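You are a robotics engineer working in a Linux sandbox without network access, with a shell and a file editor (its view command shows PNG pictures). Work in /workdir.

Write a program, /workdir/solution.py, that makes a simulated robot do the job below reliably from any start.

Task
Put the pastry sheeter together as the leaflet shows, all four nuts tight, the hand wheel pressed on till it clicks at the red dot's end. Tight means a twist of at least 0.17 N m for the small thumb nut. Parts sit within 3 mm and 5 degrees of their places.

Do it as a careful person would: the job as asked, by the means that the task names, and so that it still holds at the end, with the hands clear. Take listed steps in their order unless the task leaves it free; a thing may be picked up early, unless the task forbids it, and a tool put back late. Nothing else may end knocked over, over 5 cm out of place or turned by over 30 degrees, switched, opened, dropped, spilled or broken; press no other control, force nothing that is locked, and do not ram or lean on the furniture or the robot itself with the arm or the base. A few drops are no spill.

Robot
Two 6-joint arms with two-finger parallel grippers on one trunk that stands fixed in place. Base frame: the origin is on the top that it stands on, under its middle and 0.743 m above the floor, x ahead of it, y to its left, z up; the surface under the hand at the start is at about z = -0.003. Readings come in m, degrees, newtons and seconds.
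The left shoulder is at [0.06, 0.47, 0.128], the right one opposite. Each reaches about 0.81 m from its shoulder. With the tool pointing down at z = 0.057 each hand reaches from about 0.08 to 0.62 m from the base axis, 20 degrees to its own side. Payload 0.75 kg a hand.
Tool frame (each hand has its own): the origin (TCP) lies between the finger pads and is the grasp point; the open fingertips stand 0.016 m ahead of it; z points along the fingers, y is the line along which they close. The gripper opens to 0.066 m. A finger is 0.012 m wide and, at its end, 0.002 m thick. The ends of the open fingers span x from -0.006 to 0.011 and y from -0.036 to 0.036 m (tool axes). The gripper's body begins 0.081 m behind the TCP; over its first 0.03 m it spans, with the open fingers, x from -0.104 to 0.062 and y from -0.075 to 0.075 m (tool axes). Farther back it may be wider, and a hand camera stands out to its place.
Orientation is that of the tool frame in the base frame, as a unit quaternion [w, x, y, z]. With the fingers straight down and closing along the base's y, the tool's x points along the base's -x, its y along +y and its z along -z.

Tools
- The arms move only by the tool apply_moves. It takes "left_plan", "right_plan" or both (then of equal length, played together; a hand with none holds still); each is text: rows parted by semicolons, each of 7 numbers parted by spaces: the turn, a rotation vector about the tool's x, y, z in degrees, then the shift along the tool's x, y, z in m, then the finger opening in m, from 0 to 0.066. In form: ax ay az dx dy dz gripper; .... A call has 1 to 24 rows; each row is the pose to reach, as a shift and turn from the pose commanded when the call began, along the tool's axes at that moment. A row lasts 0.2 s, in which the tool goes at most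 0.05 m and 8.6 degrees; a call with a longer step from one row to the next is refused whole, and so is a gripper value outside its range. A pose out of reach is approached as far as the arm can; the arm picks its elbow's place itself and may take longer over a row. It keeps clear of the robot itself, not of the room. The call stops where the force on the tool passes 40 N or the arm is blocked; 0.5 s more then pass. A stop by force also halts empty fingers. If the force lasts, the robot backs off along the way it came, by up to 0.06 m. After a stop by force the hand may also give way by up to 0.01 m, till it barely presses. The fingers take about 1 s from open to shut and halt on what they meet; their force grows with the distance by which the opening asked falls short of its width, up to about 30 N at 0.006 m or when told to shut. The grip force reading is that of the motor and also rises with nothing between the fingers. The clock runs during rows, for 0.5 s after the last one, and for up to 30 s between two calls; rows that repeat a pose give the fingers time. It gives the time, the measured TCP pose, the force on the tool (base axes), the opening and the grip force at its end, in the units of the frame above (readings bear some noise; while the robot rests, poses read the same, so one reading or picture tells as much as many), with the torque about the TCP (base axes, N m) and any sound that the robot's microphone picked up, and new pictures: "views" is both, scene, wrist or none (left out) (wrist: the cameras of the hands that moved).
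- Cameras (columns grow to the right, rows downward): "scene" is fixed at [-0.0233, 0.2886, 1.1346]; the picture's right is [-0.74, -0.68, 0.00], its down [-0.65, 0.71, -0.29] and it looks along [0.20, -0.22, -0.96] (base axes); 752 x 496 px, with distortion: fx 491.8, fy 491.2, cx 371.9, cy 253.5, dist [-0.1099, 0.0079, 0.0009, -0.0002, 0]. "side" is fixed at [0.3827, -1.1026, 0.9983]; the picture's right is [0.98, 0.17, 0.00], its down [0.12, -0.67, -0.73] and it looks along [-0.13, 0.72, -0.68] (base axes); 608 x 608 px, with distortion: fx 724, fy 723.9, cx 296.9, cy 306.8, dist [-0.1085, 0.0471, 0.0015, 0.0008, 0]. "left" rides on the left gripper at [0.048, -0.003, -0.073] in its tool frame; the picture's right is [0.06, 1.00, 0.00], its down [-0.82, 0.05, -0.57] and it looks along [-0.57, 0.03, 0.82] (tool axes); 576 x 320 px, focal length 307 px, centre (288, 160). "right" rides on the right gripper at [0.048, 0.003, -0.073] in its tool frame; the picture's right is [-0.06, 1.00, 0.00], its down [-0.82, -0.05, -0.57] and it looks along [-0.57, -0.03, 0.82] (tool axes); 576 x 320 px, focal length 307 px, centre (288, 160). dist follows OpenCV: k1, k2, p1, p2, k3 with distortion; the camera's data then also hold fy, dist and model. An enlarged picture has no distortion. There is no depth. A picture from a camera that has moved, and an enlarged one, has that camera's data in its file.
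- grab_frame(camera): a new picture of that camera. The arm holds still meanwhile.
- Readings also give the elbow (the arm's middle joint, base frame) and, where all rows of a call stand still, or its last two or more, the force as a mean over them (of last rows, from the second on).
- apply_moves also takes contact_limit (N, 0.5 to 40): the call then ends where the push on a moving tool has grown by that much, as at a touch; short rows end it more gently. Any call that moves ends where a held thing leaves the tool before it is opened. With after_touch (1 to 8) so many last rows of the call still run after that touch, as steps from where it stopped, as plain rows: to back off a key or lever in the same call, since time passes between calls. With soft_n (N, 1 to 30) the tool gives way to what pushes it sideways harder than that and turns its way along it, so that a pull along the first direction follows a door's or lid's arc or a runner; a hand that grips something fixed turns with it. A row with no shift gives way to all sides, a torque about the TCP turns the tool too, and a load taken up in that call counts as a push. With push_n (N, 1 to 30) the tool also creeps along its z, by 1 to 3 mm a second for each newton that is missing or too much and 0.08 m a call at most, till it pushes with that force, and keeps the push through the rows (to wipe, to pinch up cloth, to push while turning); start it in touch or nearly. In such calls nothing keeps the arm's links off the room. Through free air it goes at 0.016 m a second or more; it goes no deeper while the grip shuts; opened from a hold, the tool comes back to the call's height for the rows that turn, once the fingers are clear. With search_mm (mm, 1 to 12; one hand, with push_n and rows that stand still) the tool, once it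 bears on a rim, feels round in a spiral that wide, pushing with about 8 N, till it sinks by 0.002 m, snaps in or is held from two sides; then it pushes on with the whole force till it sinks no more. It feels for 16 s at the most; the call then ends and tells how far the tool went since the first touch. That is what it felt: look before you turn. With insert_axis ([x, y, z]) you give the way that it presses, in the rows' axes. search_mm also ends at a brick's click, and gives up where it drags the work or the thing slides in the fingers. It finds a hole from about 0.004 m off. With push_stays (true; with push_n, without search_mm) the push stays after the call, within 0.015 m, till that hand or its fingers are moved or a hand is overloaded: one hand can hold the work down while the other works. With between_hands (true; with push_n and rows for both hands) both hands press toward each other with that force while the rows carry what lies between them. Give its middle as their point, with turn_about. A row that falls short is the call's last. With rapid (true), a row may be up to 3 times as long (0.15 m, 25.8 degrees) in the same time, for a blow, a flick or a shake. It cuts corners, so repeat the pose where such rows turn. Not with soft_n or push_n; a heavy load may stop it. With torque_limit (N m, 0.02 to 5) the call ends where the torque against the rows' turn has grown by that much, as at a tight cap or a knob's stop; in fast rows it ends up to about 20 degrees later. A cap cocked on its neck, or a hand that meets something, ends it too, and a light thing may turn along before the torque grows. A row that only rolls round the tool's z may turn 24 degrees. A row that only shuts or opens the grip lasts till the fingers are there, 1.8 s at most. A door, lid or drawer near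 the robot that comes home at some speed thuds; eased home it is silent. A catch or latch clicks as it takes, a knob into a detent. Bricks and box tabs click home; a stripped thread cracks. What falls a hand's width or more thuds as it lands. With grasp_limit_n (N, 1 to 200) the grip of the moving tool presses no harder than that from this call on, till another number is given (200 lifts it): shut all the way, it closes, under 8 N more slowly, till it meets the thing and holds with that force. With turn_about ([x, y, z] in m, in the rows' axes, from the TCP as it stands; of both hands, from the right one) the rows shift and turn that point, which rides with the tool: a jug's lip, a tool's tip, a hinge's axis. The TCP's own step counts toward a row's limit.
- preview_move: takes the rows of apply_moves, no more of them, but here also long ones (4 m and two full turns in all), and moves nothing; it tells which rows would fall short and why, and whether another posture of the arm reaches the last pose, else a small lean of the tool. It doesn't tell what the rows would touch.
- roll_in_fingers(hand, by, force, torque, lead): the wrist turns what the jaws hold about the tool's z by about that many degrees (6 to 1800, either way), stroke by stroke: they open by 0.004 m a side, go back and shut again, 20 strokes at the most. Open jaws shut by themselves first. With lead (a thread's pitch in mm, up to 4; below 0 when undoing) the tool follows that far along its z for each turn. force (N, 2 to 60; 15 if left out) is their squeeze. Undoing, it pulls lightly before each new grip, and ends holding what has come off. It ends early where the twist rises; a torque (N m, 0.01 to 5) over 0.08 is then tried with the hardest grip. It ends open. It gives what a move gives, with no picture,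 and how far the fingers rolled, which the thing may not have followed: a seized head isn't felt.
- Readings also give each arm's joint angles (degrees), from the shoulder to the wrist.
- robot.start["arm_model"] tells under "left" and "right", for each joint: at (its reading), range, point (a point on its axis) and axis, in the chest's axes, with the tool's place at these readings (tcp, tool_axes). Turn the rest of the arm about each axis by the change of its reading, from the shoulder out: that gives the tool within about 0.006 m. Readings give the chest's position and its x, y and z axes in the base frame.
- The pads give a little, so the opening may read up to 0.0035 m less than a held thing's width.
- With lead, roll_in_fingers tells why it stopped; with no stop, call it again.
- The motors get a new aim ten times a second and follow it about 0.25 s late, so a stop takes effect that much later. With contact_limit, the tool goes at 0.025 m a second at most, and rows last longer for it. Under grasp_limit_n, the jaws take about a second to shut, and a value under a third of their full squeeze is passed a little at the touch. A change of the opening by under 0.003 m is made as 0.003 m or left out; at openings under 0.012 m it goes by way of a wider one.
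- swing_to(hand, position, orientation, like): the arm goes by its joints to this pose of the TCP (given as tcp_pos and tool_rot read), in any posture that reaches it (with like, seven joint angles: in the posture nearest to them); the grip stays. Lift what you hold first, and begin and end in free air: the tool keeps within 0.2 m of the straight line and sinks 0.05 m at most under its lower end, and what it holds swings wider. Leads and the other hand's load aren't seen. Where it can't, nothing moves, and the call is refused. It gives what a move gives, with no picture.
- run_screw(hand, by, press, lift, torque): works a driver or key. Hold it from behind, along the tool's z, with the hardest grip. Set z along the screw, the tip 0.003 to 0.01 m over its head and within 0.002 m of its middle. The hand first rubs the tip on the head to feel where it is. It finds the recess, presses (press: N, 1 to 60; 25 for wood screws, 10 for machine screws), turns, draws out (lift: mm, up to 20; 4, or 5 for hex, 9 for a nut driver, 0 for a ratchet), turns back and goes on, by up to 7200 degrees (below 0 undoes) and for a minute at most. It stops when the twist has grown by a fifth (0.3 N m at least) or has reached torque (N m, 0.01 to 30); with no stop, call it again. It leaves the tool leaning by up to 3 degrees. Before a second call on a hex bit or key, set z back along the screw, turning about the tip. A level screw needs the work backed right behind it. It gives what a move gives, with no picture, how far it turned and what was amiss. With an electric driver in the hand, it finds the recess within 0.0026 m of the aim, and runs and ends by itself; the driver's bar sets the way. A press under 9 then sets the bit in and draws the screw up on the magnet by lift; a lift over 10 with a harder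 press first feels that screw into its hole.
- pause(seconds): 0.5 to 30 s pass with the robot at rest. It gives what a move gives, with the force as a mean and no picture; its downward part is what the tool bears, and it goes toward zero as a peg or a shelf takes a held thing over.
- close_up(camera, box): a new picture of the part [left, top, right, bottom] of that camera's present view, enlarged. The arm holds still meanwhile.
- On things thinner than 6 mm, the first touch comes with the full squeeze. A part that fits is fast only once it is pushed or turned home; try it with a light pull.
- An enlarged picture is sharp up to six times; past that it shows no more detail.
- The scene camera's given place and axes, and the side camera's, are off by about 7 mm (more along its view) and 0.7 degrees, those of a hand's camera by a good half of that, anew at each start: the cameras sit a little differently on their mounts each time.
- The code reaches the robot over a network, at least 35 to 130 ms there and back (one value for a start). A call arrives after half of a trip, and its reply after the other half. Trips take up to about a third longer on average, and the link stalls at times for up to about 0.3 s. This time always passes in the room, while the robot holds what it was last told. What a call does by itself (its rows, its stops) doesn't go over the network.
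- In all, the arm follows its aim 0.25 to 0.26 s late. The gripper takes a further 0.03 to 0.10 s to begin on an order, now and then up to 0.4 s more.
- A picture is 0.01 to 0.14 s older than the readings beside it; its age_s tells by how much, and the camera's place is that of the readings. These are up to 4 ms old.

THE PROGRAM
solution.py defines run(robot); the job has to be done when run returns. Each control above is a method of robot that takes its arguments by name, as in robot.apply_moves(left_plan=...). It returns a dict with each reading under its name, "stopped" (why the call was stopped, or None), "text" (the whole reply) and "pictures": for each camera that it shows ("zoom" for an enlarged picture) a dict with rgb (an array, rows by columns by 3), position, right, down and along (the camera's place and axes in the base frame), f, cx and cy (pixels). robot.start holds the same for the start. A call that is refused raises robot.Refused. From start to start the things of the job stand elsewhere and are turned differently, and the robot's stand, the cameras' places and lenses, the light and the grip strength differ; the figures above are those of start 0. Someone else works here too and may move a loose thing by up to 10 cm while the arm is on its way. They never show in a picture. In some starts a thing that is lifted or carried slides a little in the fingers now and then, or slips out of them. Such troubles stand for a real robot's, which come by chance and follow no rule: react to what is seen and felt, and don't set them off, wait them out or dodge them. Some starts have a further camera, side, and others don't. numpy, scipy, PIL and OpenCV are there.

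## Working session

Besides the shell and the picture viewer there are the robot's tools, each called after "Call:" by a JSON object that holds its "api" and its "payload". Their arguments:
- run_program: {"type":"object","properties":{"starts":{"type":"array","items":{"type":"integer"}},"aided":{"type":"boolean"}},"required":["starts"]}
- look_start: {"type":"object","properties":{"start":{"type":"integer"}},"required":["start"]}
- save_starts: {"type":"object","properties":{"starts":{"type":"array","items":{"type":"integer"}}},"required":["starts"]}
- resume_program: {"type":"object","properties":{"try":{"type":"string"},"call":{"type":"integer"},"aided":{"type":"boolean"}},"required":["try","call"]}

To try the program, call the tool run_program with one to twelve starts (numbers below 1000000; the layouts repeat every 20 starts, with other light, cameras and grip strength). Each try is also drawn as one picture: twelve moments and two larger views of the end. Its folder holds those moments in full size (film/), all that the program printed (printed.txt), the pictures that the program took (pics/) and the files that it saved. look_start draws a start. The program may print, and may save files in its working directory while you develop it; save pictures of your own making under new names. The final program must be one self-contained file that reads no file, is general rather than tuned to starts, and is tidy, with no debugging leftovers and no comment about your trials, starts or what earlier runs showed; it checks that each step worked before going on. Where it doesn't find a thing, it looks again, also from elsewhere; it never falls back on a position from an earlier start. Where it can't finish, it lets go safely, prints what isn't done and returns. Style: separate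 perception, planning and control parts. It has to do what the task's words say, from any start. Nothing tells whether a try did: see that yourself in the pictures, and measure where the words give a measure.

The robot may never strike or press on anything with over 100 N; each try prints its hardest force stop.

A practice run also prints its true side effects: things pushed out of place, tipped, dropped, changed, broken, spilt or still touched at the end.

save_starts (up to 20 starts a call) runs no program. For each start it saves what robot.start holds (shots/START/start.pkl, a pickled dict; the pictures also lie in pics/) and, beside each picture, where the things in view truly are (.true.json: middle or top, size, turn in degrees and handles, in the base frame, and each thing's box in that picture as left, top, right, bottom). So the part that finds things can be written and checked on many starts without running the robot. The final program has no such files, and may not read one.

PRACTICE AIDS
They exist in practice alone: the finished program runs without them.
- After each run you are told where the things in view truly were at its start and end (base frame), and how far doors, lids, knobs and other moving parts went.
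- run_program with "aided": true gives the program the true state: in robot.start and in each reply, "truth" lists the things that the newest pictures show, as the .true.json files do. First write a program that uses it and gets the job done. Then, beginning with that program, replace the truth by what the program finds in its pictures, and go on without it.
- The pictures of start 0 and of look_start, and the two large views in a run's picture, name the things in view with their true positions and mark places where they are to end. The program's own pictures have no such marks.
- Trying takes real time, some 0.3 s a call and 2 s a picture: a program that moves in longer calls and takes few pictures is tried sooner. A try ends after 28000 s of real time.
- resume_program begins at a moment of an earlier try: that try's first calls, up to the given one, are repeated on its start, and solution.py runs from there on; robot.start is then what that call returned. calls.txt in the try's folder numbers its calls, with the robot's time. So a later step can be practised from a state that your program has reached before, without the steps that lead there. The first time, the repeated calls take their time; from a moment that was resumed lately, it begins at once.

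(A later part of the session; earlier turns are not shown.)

```bash
cd /workdir && ls -la . src dev && wc -l src/*.py && cat src/a_geom.py src/b_solids.py
```

```text
.:
total 64
drwxr-xr-x  8 agent agent  4096 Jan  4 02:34 .
drwxr-xr-x 22 root  root   4096 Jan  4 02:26 ..
drwxr-xr-x  2 agent agent  4096 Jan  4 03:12 dev
drwxr-xr-x  2 agent agent  4096 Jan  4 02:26 pics
drwxr-xr-x 16 agent agent  4096 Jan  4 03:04 runs
drwxr-xr-x 22 agent agent  4096 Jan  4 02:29 shots
-rw-r--r--  1 agent agent 30926 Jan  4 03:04 solution.py
drwxr-xr-x  2 agent agent  4096 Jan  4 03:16 src
drwxr-xr-x  3 agent agent  4096 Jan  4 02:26 start0

dev:
total 97444
drwxr-xr-x 2 agent agent     4096 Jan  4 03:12 .
drwxr-xr-x 8 agent agent     4096 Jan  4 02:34 ..
-rw-r--r-- 1 agent agent     1190 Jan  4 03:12 ed.py
-rw-r--r-- 1 agent agent     2377 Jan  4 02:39 exp_head.py
-rw-r--r-- 1 agent agent     1507 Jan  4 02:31 kin.py
-rw-r--r-- 1 agent agent      620 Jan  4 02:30 layouts.py
-rw-r--r-- 1 agent agent    30556 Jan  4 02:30 layouts.txt
-rw-r--r-- 1 agent agent     4236 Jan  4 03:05 lib.py
-rw-r--r-- 1 agent agent  1696503 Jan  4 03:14 m.png
-rw-r--r-- 1 agent agent  1914319 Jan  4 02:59 m2.png
-rw-r--r-- 1 agent agent  1514027 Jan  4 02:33 m3.png
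-rw-r--r-- 1 agent agent      651 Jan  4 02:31 mont.py
-rw-r--r-- 1 agent agent  1953766 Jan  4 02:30 sc0.png
-rw-r--r-- 1 agent agent  2117035 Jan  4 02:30 sc1.png
-rw-r--r-- 1 agent agent  2238822 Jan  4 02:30 sc2.png
-rw-r--r-- 1 agent agent  1918852 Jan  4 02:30 sc3.png
-rw-r--r-- 1 agent agent  2071223 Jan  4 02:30 sc4.png
-rw-r--r-- 1 agent agent      482 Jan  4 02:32 sizes.py
-rw-r--r-- 1 agent agent     1066 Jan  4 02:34 t1.py
-rw-r--r-- 1 agent agent     1698 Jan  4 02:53 t10.py
-rw-r--r-- 1 agent agent     2225 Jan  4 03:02 t11.py
-rw-r--r-- 1 agent agent      950 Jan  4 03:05 t12.py
-rw-r--r-- 1 agent agent     1535 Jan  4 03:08 t13.py
-rw-r--r-- 1 agent agent 84198251 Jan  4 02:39 t2.pkl
-rw-r--r-- 1 agent agent     1948 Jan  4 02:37 t2.py
-rw-r--r-- 1 agent agent     2482 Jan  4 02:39 t3.py
-rw-r--r-- 1 agent agent      567 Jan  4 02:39 t4.py
-rw-r--r-- 1 agent agent      288 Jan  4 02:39 t5.py
-rw-r--r-- 1 agent agent     1031 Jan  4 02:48 t6.py
-rw-r--r-- 1 agent agent     1682 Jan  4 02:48 t7.py
-rw-r--r-- 1 agent agent     4355 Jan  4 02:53 t8.py
-rw-r--r-- 1 agent agent     5559 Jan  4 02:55 t9.py
-rw-r--r-- 1 agent agent     1141 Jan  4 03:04 x_survey.py

src:
total 96
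drwxr-xr-x 2 agent agent  4096 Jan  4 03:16 .
drwxr-xr-x 8 agent agent  4096 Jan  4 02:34 ..
-rw-r--r-- 1 agent agent  3274 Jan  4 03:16 a_geom.py
-rw-r--r-- 1 agent agent  9334 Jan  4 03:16 b_solids.py
-rw-r--r-- 1 agent agent  6247 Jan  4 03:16 c_parts.py
-rw-r--r-- 1 agent agent  3858 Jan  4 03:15 c_qarm.py
-rw-r--r-- 1 agent agent  6352 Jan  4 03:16 c_rkit.py
-rw-r--r-- 1 agent agent 12976 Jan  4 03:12 d_track.py
-rw-r--r-- 1 agent agent  8827 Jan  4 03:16 e_find.py
-rw-r--r-- 1 agent agent  3128 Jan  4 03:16 f_calib.py
-rw-r--r-- 1 agent agent 11731 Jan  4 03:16 g_plan.py
-rw-r--r-- 1 agent agent  6937 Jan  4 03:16 h_arm.py
  127 src/a_geom.py
  190 src/b_solids.py
  149 src/c_parts.py
   85 src/c_qarm.py
  146 src/c_rkit.py
  241 src/d_track.py
  169 src/e_find.py
   65 src/f_calib.py
  254 src/g_plan.py
  155 src/h_arm.py
 1581 total
"""Assembles the pastry sheeter with two arms.

The joints are too soft and their readings too far off for blind moves, so every
pick and every fit is steered by the hand cameras: a wire model of each thing is
laid over the picture, and the arm moves till the model stands where it should.

Parts of this file: geometry, shapes, perception, planning, control, the job.
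"""
import functools
import itertools
import math
from dataclasses import dataclass

import cv2
import numpy as np
from scipy.optimize import least_squares
from scipy.spatial import ConvexHull
from scipy.spatial.transform import Rotation

# =============================================================================
# Geometry
# =============================================================================

MM = 0.001
DEG = np.pi / 180
EX, EY, EZ = np.eye(3)
SAME = np.eye(4)
HANDS = ("left", "right")


def unit(v):
    v = np.asarray(v, float)
    return v / np.maximum(np.linalg.norm(v, axis=-1, keepdims=True), 1e-12)


def rotation(vector):
    return cv2.Rodrigues(np.asarray(vector, float))[0]


def rotation_vector(matrix):
    return Rotation.from_matrix(matrix[:3, :3]).as_rotvec()


def pose(matrix=None, place=(0, 0, 0)):
    result = SAME.copy()
    result[:3, 3] = place
    if matrix is not None:
        result[:3, :3] = matrix
    return result


def shift(vector):
    return pose(place=vector)


def turn(axis, degrees, about=(0, 0, 0)):
    matrix = rotation(np.multiply(axis, degrees * DEG))
    return pose(matrix, about - matrix @ about)


def inverse(T):
    return pose(T[:3, :3].T, -T[:3, :3].T @ T[:3, 3])


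def moved(T, points):
    return np.asarray(points) @ T[:3, :3].T + T[:3, 3]


def from_step(step):
    """The pose of six numbers: a rotation vector, then a shift."""
    return pose(rotation(step[:3]), step[3:])


def to_step(T):
    return np.r_[rotation_vector(T), T[:3, 3]]


def gap(A, B):
    """How far two poses lie apart, in m and in degrees."""
    step = to_step(inverse(A) @ B)
    return np.linalg.norm(step[3:]), np.linalg.norm(step[:3]) / DEG


def between(A, B, share):
    return A @ from_step(share * to_step(inverse(A) @ B))


def cross_matrix(v):
    return np.array([[0, -v[2], v[1]], [v[2], 0, -v[0]], [-v[1], v[0], 0]])


def adjoint(T):
    """Carries a small step from the axes of T into the axes that T is given in."""
    R = T[:3, :3]
    return np.block([[R, np.zeros((3, 3))], [cross_matrix(T[:3, 3]) @ R, R]])


def spread(degrees, millimetres):
    """The covariance of a step with these standard deviations."""
    return np.diag(np.r_[np.ones(3) * degrees * DEG, np.ones(3) * millimetres * MM] ** 2)


def carried(T, covariance):
    return adjoint(T) @ covariance @ adjoint(T).T


def heading(vector):
    return np.arctan2(vector[1], vector[0]) / DEG


def angle_between(a, b):
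    return math.acos(max(-1, min(1, a @ b / math.sqrt((a @ a) * (b @ b))))) / DEG


def aligning(a, b, about=(0, 0, 0)):
    """The least turn that brings direction a onto direction b."""
    return turn(unit(np.cross(a, b)), angle_between(a, b), about)


def spun(poses, step, span=360, axis=EZ):
    return [turn(axis, angle) @ T for T in poses for angle in np.arange(0, span, step)]


def wrapped(degrees):
    return (degrees + 180) % 360 - 180


# =============================================================================
# Shapes: every thing is a union of convex solids
# =============================================================================

MOST_PLANES = 14


class Solid:
    """A convex body: its corners, its bounding planes and samples of its edges.

    An edge sample holds the point on the axis of the edge's rounding (0:3), the
    tangent (3:6), the normals of the two faces (6:9, 9:12), the rounding's radius
    (12) and, for the flank of a cylinder, which of its two outlines it is (13).
    """

    def __init__(self, corners, edges, colour):
        self.corners = np.asarray(corners, float)
        self.edges = np.asarray(edges, float).reshape(-1, 14)
        self.colour = colour
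        planes = ConvexHull(self.corners).equations
        self.planes = planes[np.unique(planes.round(4) + 0.0, axis=0, return_index=True)[1]]


def stations(length, pitch):
    count = int(np.clip(round(length / pitch), 1, 40))
    return (np.arange(count) + 0.5) / count


def polyhedron(corners, colour, bevel=0.3, pitch=2.0):
    corners = np.asarray(corners, float)
    hull = ConvexHull(corners)
    edges = []
    for face, neighbours in enumerate(hull.neighbors):
        for other in neighbours[neighbours > face]:
            n1, n2 = hull.equations[face, :3], hull.equations[other, :3]
            if n1 @ n2 > 0.9999:
                continue
            a, b = corners[np.intersect1d(hull.simplices[face], hull.simplices[other])]
            inward = bevel * (n1 + n2) / (1 + n1 @ n2)
            edges += [np.r_[a + s * (b - a) - inward, unit(b - a), n1, n2, bevel, 0]
                      for s in stations(np.linalg.norm(b - a), pitch)]
    return Solid(corners, edges, colour)


def box(xs, ys, zs, colour, bevel=0.3, pitch=2.0):
    return polyhedron(list(itertools.product(xs, ys, zs)), colour, bevel, pitch)


def prism(xs, outline, colour, bevel=0.3, pitch=2.0):
    return polyhedron([(x, y, z) for x in xs for y, z in outline], colour, bevel, pitch)


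def cylinder(start, end, radius, colour, bevel=0.3, pitch=2.0, taper=0.0):
    """With taper, the far end has a chamfer of that size."""
    start, end = np.asarray(start, float), np.asarray(end, float)
    axis = unit(end - start)
    u = unit(np.cross(axis, EY if abs(axis[1]) < 0.9 else EX))
    v = np.cross(axis, u)

    def ring(count):
        angles = (np.arange(count) + 0.5) * 2 * np.pi / count
        return np.outer(np.cos(angles), u) + np.outer(np.sin(angles), v)

    shoulder = end - taper * axis
    edges = [np.r_[start + s * (shoulder - start), axis, u, u, radius, side]
             for s in stations(np.linalg.norm(shoulder - start), pitch) for side in (-1, 1)]
    for n in ring(int(np.clip(2 * np.pi * radius / pitch, 12, 48))):
        tangent, slant = np.cross(axis, n), unit(n + axis)
        edges.append(np.r_[start + (radius - bevel) * n + bevel * axis, tangent, n, -axis, bevel, 0])
        if taper:
            edges.append(np.r_[shoulder + radius * n, tangent, n, slant, 0, 0])
            edges.append(np.r_[end + (radius - taper) * n, tangent, slant, axis, 0, 0])
        else:
            edges.append(np.r_[end + (radius - bevel) * n - bevel * axis, tangent, n, axis, bevel, 0])
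    corners = np.vstack([centre + radius * ring(12) for centre in (start, end)])
    return Solid(corners, edges, colour)


def circle(centre, normal, radius):
    """Edge samples of a hole's rim or a printed dot on a flat face."""
    u = unit(np.cross(normal, EY))
    v = np.cross(normal, u)
    angles = np.arange(16) * np.pi / 8
    return [np.r_[centre + radius * n, np.cross(normal, n), normal, normal, 0, 0]
            for n in np.outer(np.cos(angles), u) + np.outer(np.sin(angles), v)]


def line(start, end, normal):
    """Edge samples of a printed line."""
    return [np.r_[start + s * (end - start), unit(end - start), normal, normal, 0, 0]
            for s in stations(np.linalg.norm(end - start), 8)]


class Shape:
    """Solids and face marks given in mm, brought to m at the scale of this kit."""

    def __init__(self, solids, marks=(), scale=1.0):
        size = scale * MM
        self.colours = [solid.colour for solid in solids]
        self.corners = [solid.corners * size for solid in solids]
        self.planes = np.array([np.resize(solid.planes, (MOST_PLANES, 4)) for solid in solids])
        self.planes[..., 3] *= size
        groups = [solid.edges for solid in solids] + [np.array(mark) for mark in marks]
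        self.owner = np.repeat(np.arange(len(groups)), [len(group) for group in groups])
        self.edges = np.vstack(groups)
        self.edges[:, [0, 1, 2, 12]] *= size
        every = np.vstack(self.corners)
        self.low, self.high = every.min(0), every.max(0)
        self.middle = (self.low + self.high) / 2
        self.radius = np.linalg.norm(every - self.middle, axis=1).max()
        self.centres = np.array([corners.mean(0) for corners in self.corners])
        self.radii = np.array([np.linalg.norm(c - c.mean(0), axis=1).max() for c in self.corners])
        plain = ~self._seams()
        self.edges, self.owner = self.edges[plain], self.owner[plain]
        points = np.vstack([every, self.edges[self.edges[:, 13] == 0, :3]])
        self.points = points[np.unique(points // (3 * MM), axis=0, return_index=True)[1]]

    def _seams(self):
        """Which edge samples lie where one solid's face runs on flush into another's."""
        n1, n2 = self.edges[:, 6:9], self.edges[:, 9:12]
        cosine = (n1 * n2).sum(1, keepdims=True)
        sharp = self.edges[:, :3] + self.edges[:, 12:13] * (n1 + n2) / (1 + cosine)
        seams = np.zeros(len(sharp), bool)
        for face, other in ((n1, n2), (n2, n1)):
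            beyond = sharp + 0.5 * MM * unit(other - cosine * face)
            seams |= ((self.distance(beyond - 0.05 * MM * face) < 0)
                      & (self.distance(beyond + 0.05 * MM * face) > 0))
        return seams & (cosine[:, 0] < 0.999) & (self.edges[:, 12] > 0)

    def crossings(self, points, eye, grown=0.0):
        """Which sight lines from points to the eye pass through which solids, and
        at what share of the way they leave them."""
        way = eye - points
        lengths = np.linalg.norm(way, axis=1, keepdims=True)
        offsets = eye - self.centres
        along = (way / lengths) @ offsets.T
        near = (offsets ** 2).sum(1) - along ** 2 < (self.radii + 2 * abs(grown)) ** 2
        line, solid = np.nonzero(near)
        normals = self.planes[solid, :, :3]
        height = np.einsum("npk,nk->np", normals, points[line]) + self.planes[solid, :, 3] - grown
        rate = np.einsum("npk,nk->np", normals, way[line])
        share = -height / np.where(np.abs(rate) < 1e-12, 1e-12, rate)
        enter = np.where(rate <= -1e-12, share, 0).max(1, initial=0)
        leave = np.where(rate > -1e-12, share, 1).min(1, initial=1)
        through = enter < leave
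        return line[through], solid[through], leave[through]

    def hides(self, points, eye, grown=0.0, owner=None):
        line, solid, _ = self.crossings(points, eye, grown)
        hidden = np.zeros(len(points), bool)
        hidden[line if owner is None else line[solid != owner[line]]] = True
        return hidden

    def outline(self, eye):
        """The edge points that an eye sees, their tangents, and which are silhouettes."""
        e = self.edges
        sight = e[:, 0:3] - eye
        front1 = (sight * e[:, 6:9]).sum(1) < -e[:, 12]
        front2 = (sight * e[:, 9:12]).sum(1) < -e[:, 12]
        shown = front1 | front2 | (e[:, 13] != 0)
        rim = ((front1 != front2) | (e[:, 13] != 0))[shown]
        e, sight = e[shown], sight[shown]
        tangent, radius, bisector = e[:, 3:6], e[:, 12:13], unit(e[:, 6:9] + e[:, 9:12])
        sight = sight - (sight * tangent).sum(1, keepdims=True) * tangent
        ratio = np.minimum(radius / (np.linalg.norm(sight, axis=1, keepdims=True) + 1e-9), 1)
        across = np.cross(tangent, unit(sight))
        side = np.where(e[:, 13] != 0, e[:, 13], np.sign((across * bisector).sum(1)))
        grazing = side[:, None] * np.sqrt(1 - ratio ** 2) * across - ratio * unit(sight)
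        points = e[:, 0:3] + radius * np.where(rim[:, None], grazing, bisector)
        free = ~self.hides(points, eye, -0.05 * MM, self.owner[shown]) & (ratio[:, 0] < 1)
        return points[free], tangent[free], rim[free]

    def distance(self, points):
        """A lower bound of each point's distance from the shape; below zero inside."""
        planes = self.planes.transpose(1, 0, 2).reshape(-1, 4)
        heights = planes[:, :3] @ points.T + planes[:, 3:]
        return heights.reshape(MOST_PLANES, -1, len(points)).max(0).min(0)

    def nearest(self, points, most):
        near = points[((points > self.low - most) & (points < self.high + most)).all(1)]
        return min(most, self.distance(near).min()) if len(near) else most

    def gap_to(self, other, where, most):
        """The distance to another shape at this pose in one's own axes, up to a limit."""
        if np.linalg.norm(moved(where, other.middle) - self.middle) > self.radius + other.radius + most:
            return most
        return min(self.nearest(moved(where, other.points), most),
                   other.nearest(moved(inverse(where), self.points), most))
```

```bash
cd /workdir && cat src/c_parts.py src/c_qarm.py
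```

```text
# The kit in mm. The frame's x runs to the red dot's end and its z up; every part
# is drawn the way round that it sits in the frame.

SIDES = (-1, 1)


def frame_solids():
    solids = [box((-105, 105), (-80, 80), (0, 12), "green", 3, 4)]
    for end in SIDES:
        post, pocket = (end * 79, end * 91), (end * 72.1, end * 79)
        solids += [box(post, (-12.5, 12.5), (12, 28), "green"),
                   box(pocket, (-35.7, -24.5), (66.7, 70.2), "green")]
        for s in SIDES:
            flank = [(12.5, 12), (39, 12), (39, 110.2), (14.5, 110.2), (12.5, 107.2)]
            lip = [(3.3, 70.2), (5.6, 70.2), (5.6, 109.4), (4.6, 109.4), (3.3, 105.4)]
            solids += [prism(post, [(s * y, z) for y, z in flank], "green"),
                       prism(pocket, [(s * y - 30.1, z) for y, z in lip], "green", 0.1),
                       cylinder((end * 85, s * 26, 110.2), (end * 85, s * 26, 127), 2.9, "steel", taper=1),
                       cylinder((end * 45, s * 49, 12), (end * 45, s * 49, 26.1), 3.95, "steel", taper=2)]
    return solids + [cylinder((88, -60, 11), (88, -60, 12.6), 7.1, "red", 0.05)], []


def block_solids(height, notch_above, notch_below, colour):
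    xs, low, high = (-9.57, 9.57), 5.35 * notch_below, height - 5.35 * notch_above
    solids = [box(xs, (-2.46, 2.46), (low, high), colour, 0.2, 1.3)]
    for s in SIDES:
        slope = [(s * 2.46, low), (s * 7.1, 0), (s * 7.1, height), (s * 2.46, high)]
        solids += [prism(xs, slope, colour, 0.2, 1.3),
                   box(xs, (s * 7.1, s * 12), (0, height), colour, 0.2, 1.3)]
        solids += [box((u * 6.65, u * 9.57), (s * 12, s * 17.07), (0, height), colour, 0.2, 1.3)
                   for u in SIDES]
    return solids, []


def pan_solids():
    solids = [box((-74, 74), (-23, 23), (0, 2), "steel", 0.9, 3)]
    for s in SIDES:
        solids += [box((-74, 74), (s * 21, s * 23), (2, 13), "steel", 0.8, 3),
                   box((s * 72, s * 74), (-21, 21), (2, 13), "steel", 0.8, 3)]
    return solids, []


def roller_solids(drive_end, colour):
    solids = [cylinder((-60, 0, 0), (60, 0, 0), 18.1, colour, 0.8, 3)]
    for s, end in ((-1, 98), (1, drive_end)):
        solids += [cylinder((s * 60, 0, 0), (s * 74.4, 0, 0), 8, "steel", taper=2.4),
                   cylinder((s * 74.4, 0, 0), (s * end, 0, 0), 5, "steel", taper=1.2)]
    return solids, []


def board_solids():
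    legs = [box((s * 36, s * 54), (-21.2, 21.2), (0, 40.6), "wood", 0.5) for s in SIDES]
    return [box((-60, 60), (-28, 28), (40.6, 50.1), "wood", 1.5, 3)] + legs, []


def guard_solids():
    return [box((-78, 78), (-2, 2), (0, 35.2), "red", 0.4)], []


def bar_solids():
    holes = [circle((0, s * 26, 5 + 5 * face), face * EZ, 3.72) for s in SIDES for face in SIDES]
    return [box((-9, 9), (-39, 39), (0, 10), "steel", 0.6, 1.5)], holes


def nut_solids():
    return ([cylinder((0, 0, 4), (0, 0, 16), 11.3, "brass", 0.8, 1.5),
             cylinder((0, 0, 0), (0, 0, 4), 7, "brass")],
            [circle((0, 0, 16), EZ, 4.1), circle((0, 0, 0), -EZ, 4.1)])


def wheel_solids():
    return ([cylinder((-5.7, 0, 0), (5.7, 0, 0), 30, "red", 0.5),
             cylinder((-16.4, 0, 0), (-5.7, 0, 0), 11.5, "red"),
             cylinder((5.7, 0, 20.2), (31, 0, 20.2), 6.05, "black", taper=1.5)],
            [circle((-16.4, 0, 0), -EX, 6.9)])


def roller_rest_solids():
    chocks = [box((s * 33.6, s * 44.8), (y + u * 13.4, y + u * 19.6), (4.5, 11.5), "brown", 0.6)
              for s in SIDES for u in SIDES for y in (-35, 35)]
    return [box((-45.2, 45.2), (-59.3, 59.3), (0, 4.5), "brown", 0.8)] + chocks, []


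def guard_holder_solids():
    jaws = [box((s * 38, s * 50), (u * 2.4, u * 11.9), (6, 17.6), "brown", 0.6)
            for s in SIDES for u in SIDES]
    return [box((-50, 50), (-11.9, 11.9), (0, 6), "brown", 0.8)] + jaws, []


def wheel_stand_solids():
    jaws = [box((s * 6.6, s * 13.9), (-26, 26), (5.7, 18.8), "brown", 0.8) for s in SIDES]
    return [box((-20, 20), (-35, 35), (0, 5.7), "brown", 0.8)] + jaws, []


def leaflet_solids():
    """The leaflet leans back along x; its printed grid serves as marks."""
    up, face = np.array([0.53, 0, 0.848]), np.array([-0.848, 0, 0.53])
    rules = [line(h * up - 209 * EY, h * up + 209 * EY, face) for h in (90, 178, 265)]
    rules += [line(y * EY + 90 * up, y * EY + 265 * up, face) for y in (-126, -42, 42, 126)]
    corners = [y * EY + h * up + x * EX for y in (-218, 218) for h, x in ((0, 0), (298, 0), (0, 120))]
    return [polyhedron(corners, "white", 0.01, 8)], rules


SOLIDS = {
    "frame": frame_solids,
    "pan": pan_solids,
    "brass bearing": lambda: block_solids(17.9, True, False, "brass"),
    "steel roller": lambda: roller_solids(118, "steel"),
    "blue block": lambda: block_solids(38.9, True, True, "blue"),
    "white roller": lambda: roller_solids(98, "white"),
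    "black bearing": lambda: block_solids(24.3, False, True, "black"),
    "board": board_solids,
    "guard": guard_solids,
    "bar": bar_solids,
    "nut": nut_solids,
    "wheel": wheel_solids,
    "roller rest": roller_rest_solids,
    "guard holder": guard_holder_solids,
    "wheel stand": wheel_stand_solids,
    "leaflet": leaflet_solids,
}


@functools.lru_cache(maxsize=None)
def shape_of(kind, scale):
    return Shape(*SOLIDS[kind](), scale)


def finger_solids(opening):
    """The two fingers at an opening in mm, the pointed halves first."""
    sections = [((-2.7, 7.3), (0, 1.6), 16), ((-20.5, 17.2), (5, 24.4), -34),
                ((-28, 26), (7, 29), -55), ((-28, 33), (7, 30), -73)]
    return [polyhedron([(x, s * (y + opening / 2), z) for xs, ys, z in piece for x in xs for y in ys],
                       "black", 0.01, pitch)
            for piece, pitch in ((sections[:2], 2), (sections[1:], 5)) for s in SIDES]


@functools.lru_cache(maxsize=None)
def hand_shape(opening):
    body = [((-22, 22), (-76, 76), (-92, -73)), ((22, 62), (-11, 11), (-110, -74)),
            ((-118, -40), (-22, 22), (-140, -92)), ((-40, 22), (-40, 40), (-110, -81)),
            ((-40, 36), (-42, 42), (-230, -110))]
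    return Shape(finger_solids(opening) + [box(*spans, "black", 0.01, 8) for spans in body])


def hand_at(opening):
    return hand_shape(round(opening / MM))


# =============================================================================
# The arms' kinematics; joint angles are in degrees
# =============================================================================

SHOULDER = {"left": np.array([0.06, 0.47, 0.128]), "right": np.array([0.06, -0.47, 0.128])}
MIRROR = {"left": -1, "right": 1}
LINKS = np.array([(0, 0, 0), (0, 0, 0), (0.05955, 0, 0.3), (0, 0, 0.2), (0, 0, 0.1), (0, 0, 0.1998)])
UPPER_ARM, FOREARM, WRIST_TO_TOOL = np.linalg.norm(LINKS[2]), 0.3, LINKS[5, 2]
LOWEST = np.array([-175, -104, 2, -175, -105, -175])
HIGHEST = np.array([175, 70, 178, 175, 126, 175])
MASSES = [(0, (0, 0, 0)), (0.8, (0.02, 0, 0.2)), (0.32, (0, 0, 0.1)), (0.41, (0, 0, 0.05)),
          (0.12, (0, 0, 0.05)), (0.8, (0.01, 0, -0.1))]
FINGERTIP = np.array([2.3, 0, 16]) * MM


def link_poses(hand, joints):
    poses, T = [], shift(SHOULDER[hand])
    for index, (link, angle) in enumerate(zip(LINKS, joints)):
        c, s = math.cos(angle * DEG), math.sin(angle * DEG)
        if index in (0, 3, 5):
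            s *= MIRROR[hand]
            T = T @ pose(((c, -s, 0), (s, c, 0), (0, 0, 1)), link)
        else:
            T = T @ pose(((c, 0, s), (0, 1, 0), (-s, 0, c)), link)
        poses.append(T)
    return poses


def forward(hand, joints):
    return link_poses(hand, joints)[-1]


def wrist_of(hand, tool):
    """Where the wrist lies from the shoulder."""
    return tool[:3, 3] - WRIST_TO_TOOL * tool[:3, 2] - SHOULDER[hand]


def joints_for(hand, tool):
    """The angles for a tool pose with the elbow up; out of reach the arm is straight."""
    x, y, z = wrist_of(hand, tool)
    far = math.sqrt(x * x + y * y + z * z)
    waist, lean = math.atan2(y, x), math.atan2(math.hypot(x, y), z)
    upper, fore = (math.acos(min(1, (a * a + far * far - b * b) / (2 * a * far)))
                   for a, b in ((UPPER_ARM, FOREARM), (FOREARM, UPPER_ARM)))
    shoulder, slope = lean - upper - math.atan2(LINKS[2, 0], LINKS[2, 2]), lean + fore
    cw, sw, cs, ss = math.cos(waist), math.sin(waist), math.cos(slope), math.sin(slope)
    M = np.array(((cw * cs, sw * cs, -ss), (-sw, cw, 0), (cw * ss, sw * ss, cs))) @ tool[:3, :3]
    mirror = MIRROR[hand]
    return np.array([mirror * waist, shoulder, slope - shoulder, mirror * math.atan2(M[1, 2], M[0, 2]),
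                     math.acos(min(1, M[2, 2])), mirror * math.atan2(M[2, 1], -M[2, 0])]) / DEG


def joint_axes(hand, poses):
    return np.array([MIRROR[hand] * T[:3, 2] if index in (0, 3, 5) else T[:3, 1]
                     for index, T in enumerate(poses)])


def gravity_torques(hand, joints):
    poses = link_poses(hand, joints)
    masses = np.array([mass for mass, _ in MASSES])
    centres = np.array([moved(T, centre) for T, (_, centre) in zip(poses, MASSES)])
    levers = [masses[index:] @ (centres[index:] - T[:3, 3]) for index, T in enumerate(poses)]
    return (np.cross(levers, -9.81 * EZ) * joint_axes(hand, poses)).sum(1)


@functools.lru_cache(maxsize=None)
def stand_shape():
    """The camera mast and the feet of the arms."""
    solids = [cylinder((0, 0, 0), (0, 0, 30), 56, "black", pitch=8),
              box((-32, 32), (-30, 30), (0, 65), "black", pitch=8),
              cylinder((0, 0, 20), (-190, 0, 700), 17, "black", pitch=8)]
    for y in (-470, 470):
        solids += [box((-160, 168), (y - 112, y + 112), (-5, 12), "black", pitch=20),
                   cylinder((60, y, 0), (60, y, 30), 105, "black", pitch=15),
                   cylinder((60, y, 0), (60, y, 165), 72, "black", pitch=15)]
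    return Shape(solids)


def arm_shape(hand, joints):
    """The upper arm and the forearm, roughly."""
    places = [T[:3, 3] / MM for T in link_poses(hand, joints)]
    return Shape([cylinder(places[a], places[b] + 40 * unit(places[b] - places[a]), 48, "black", pitch=30)
                  for a, b in ((1, 2), (2, 4))])
```

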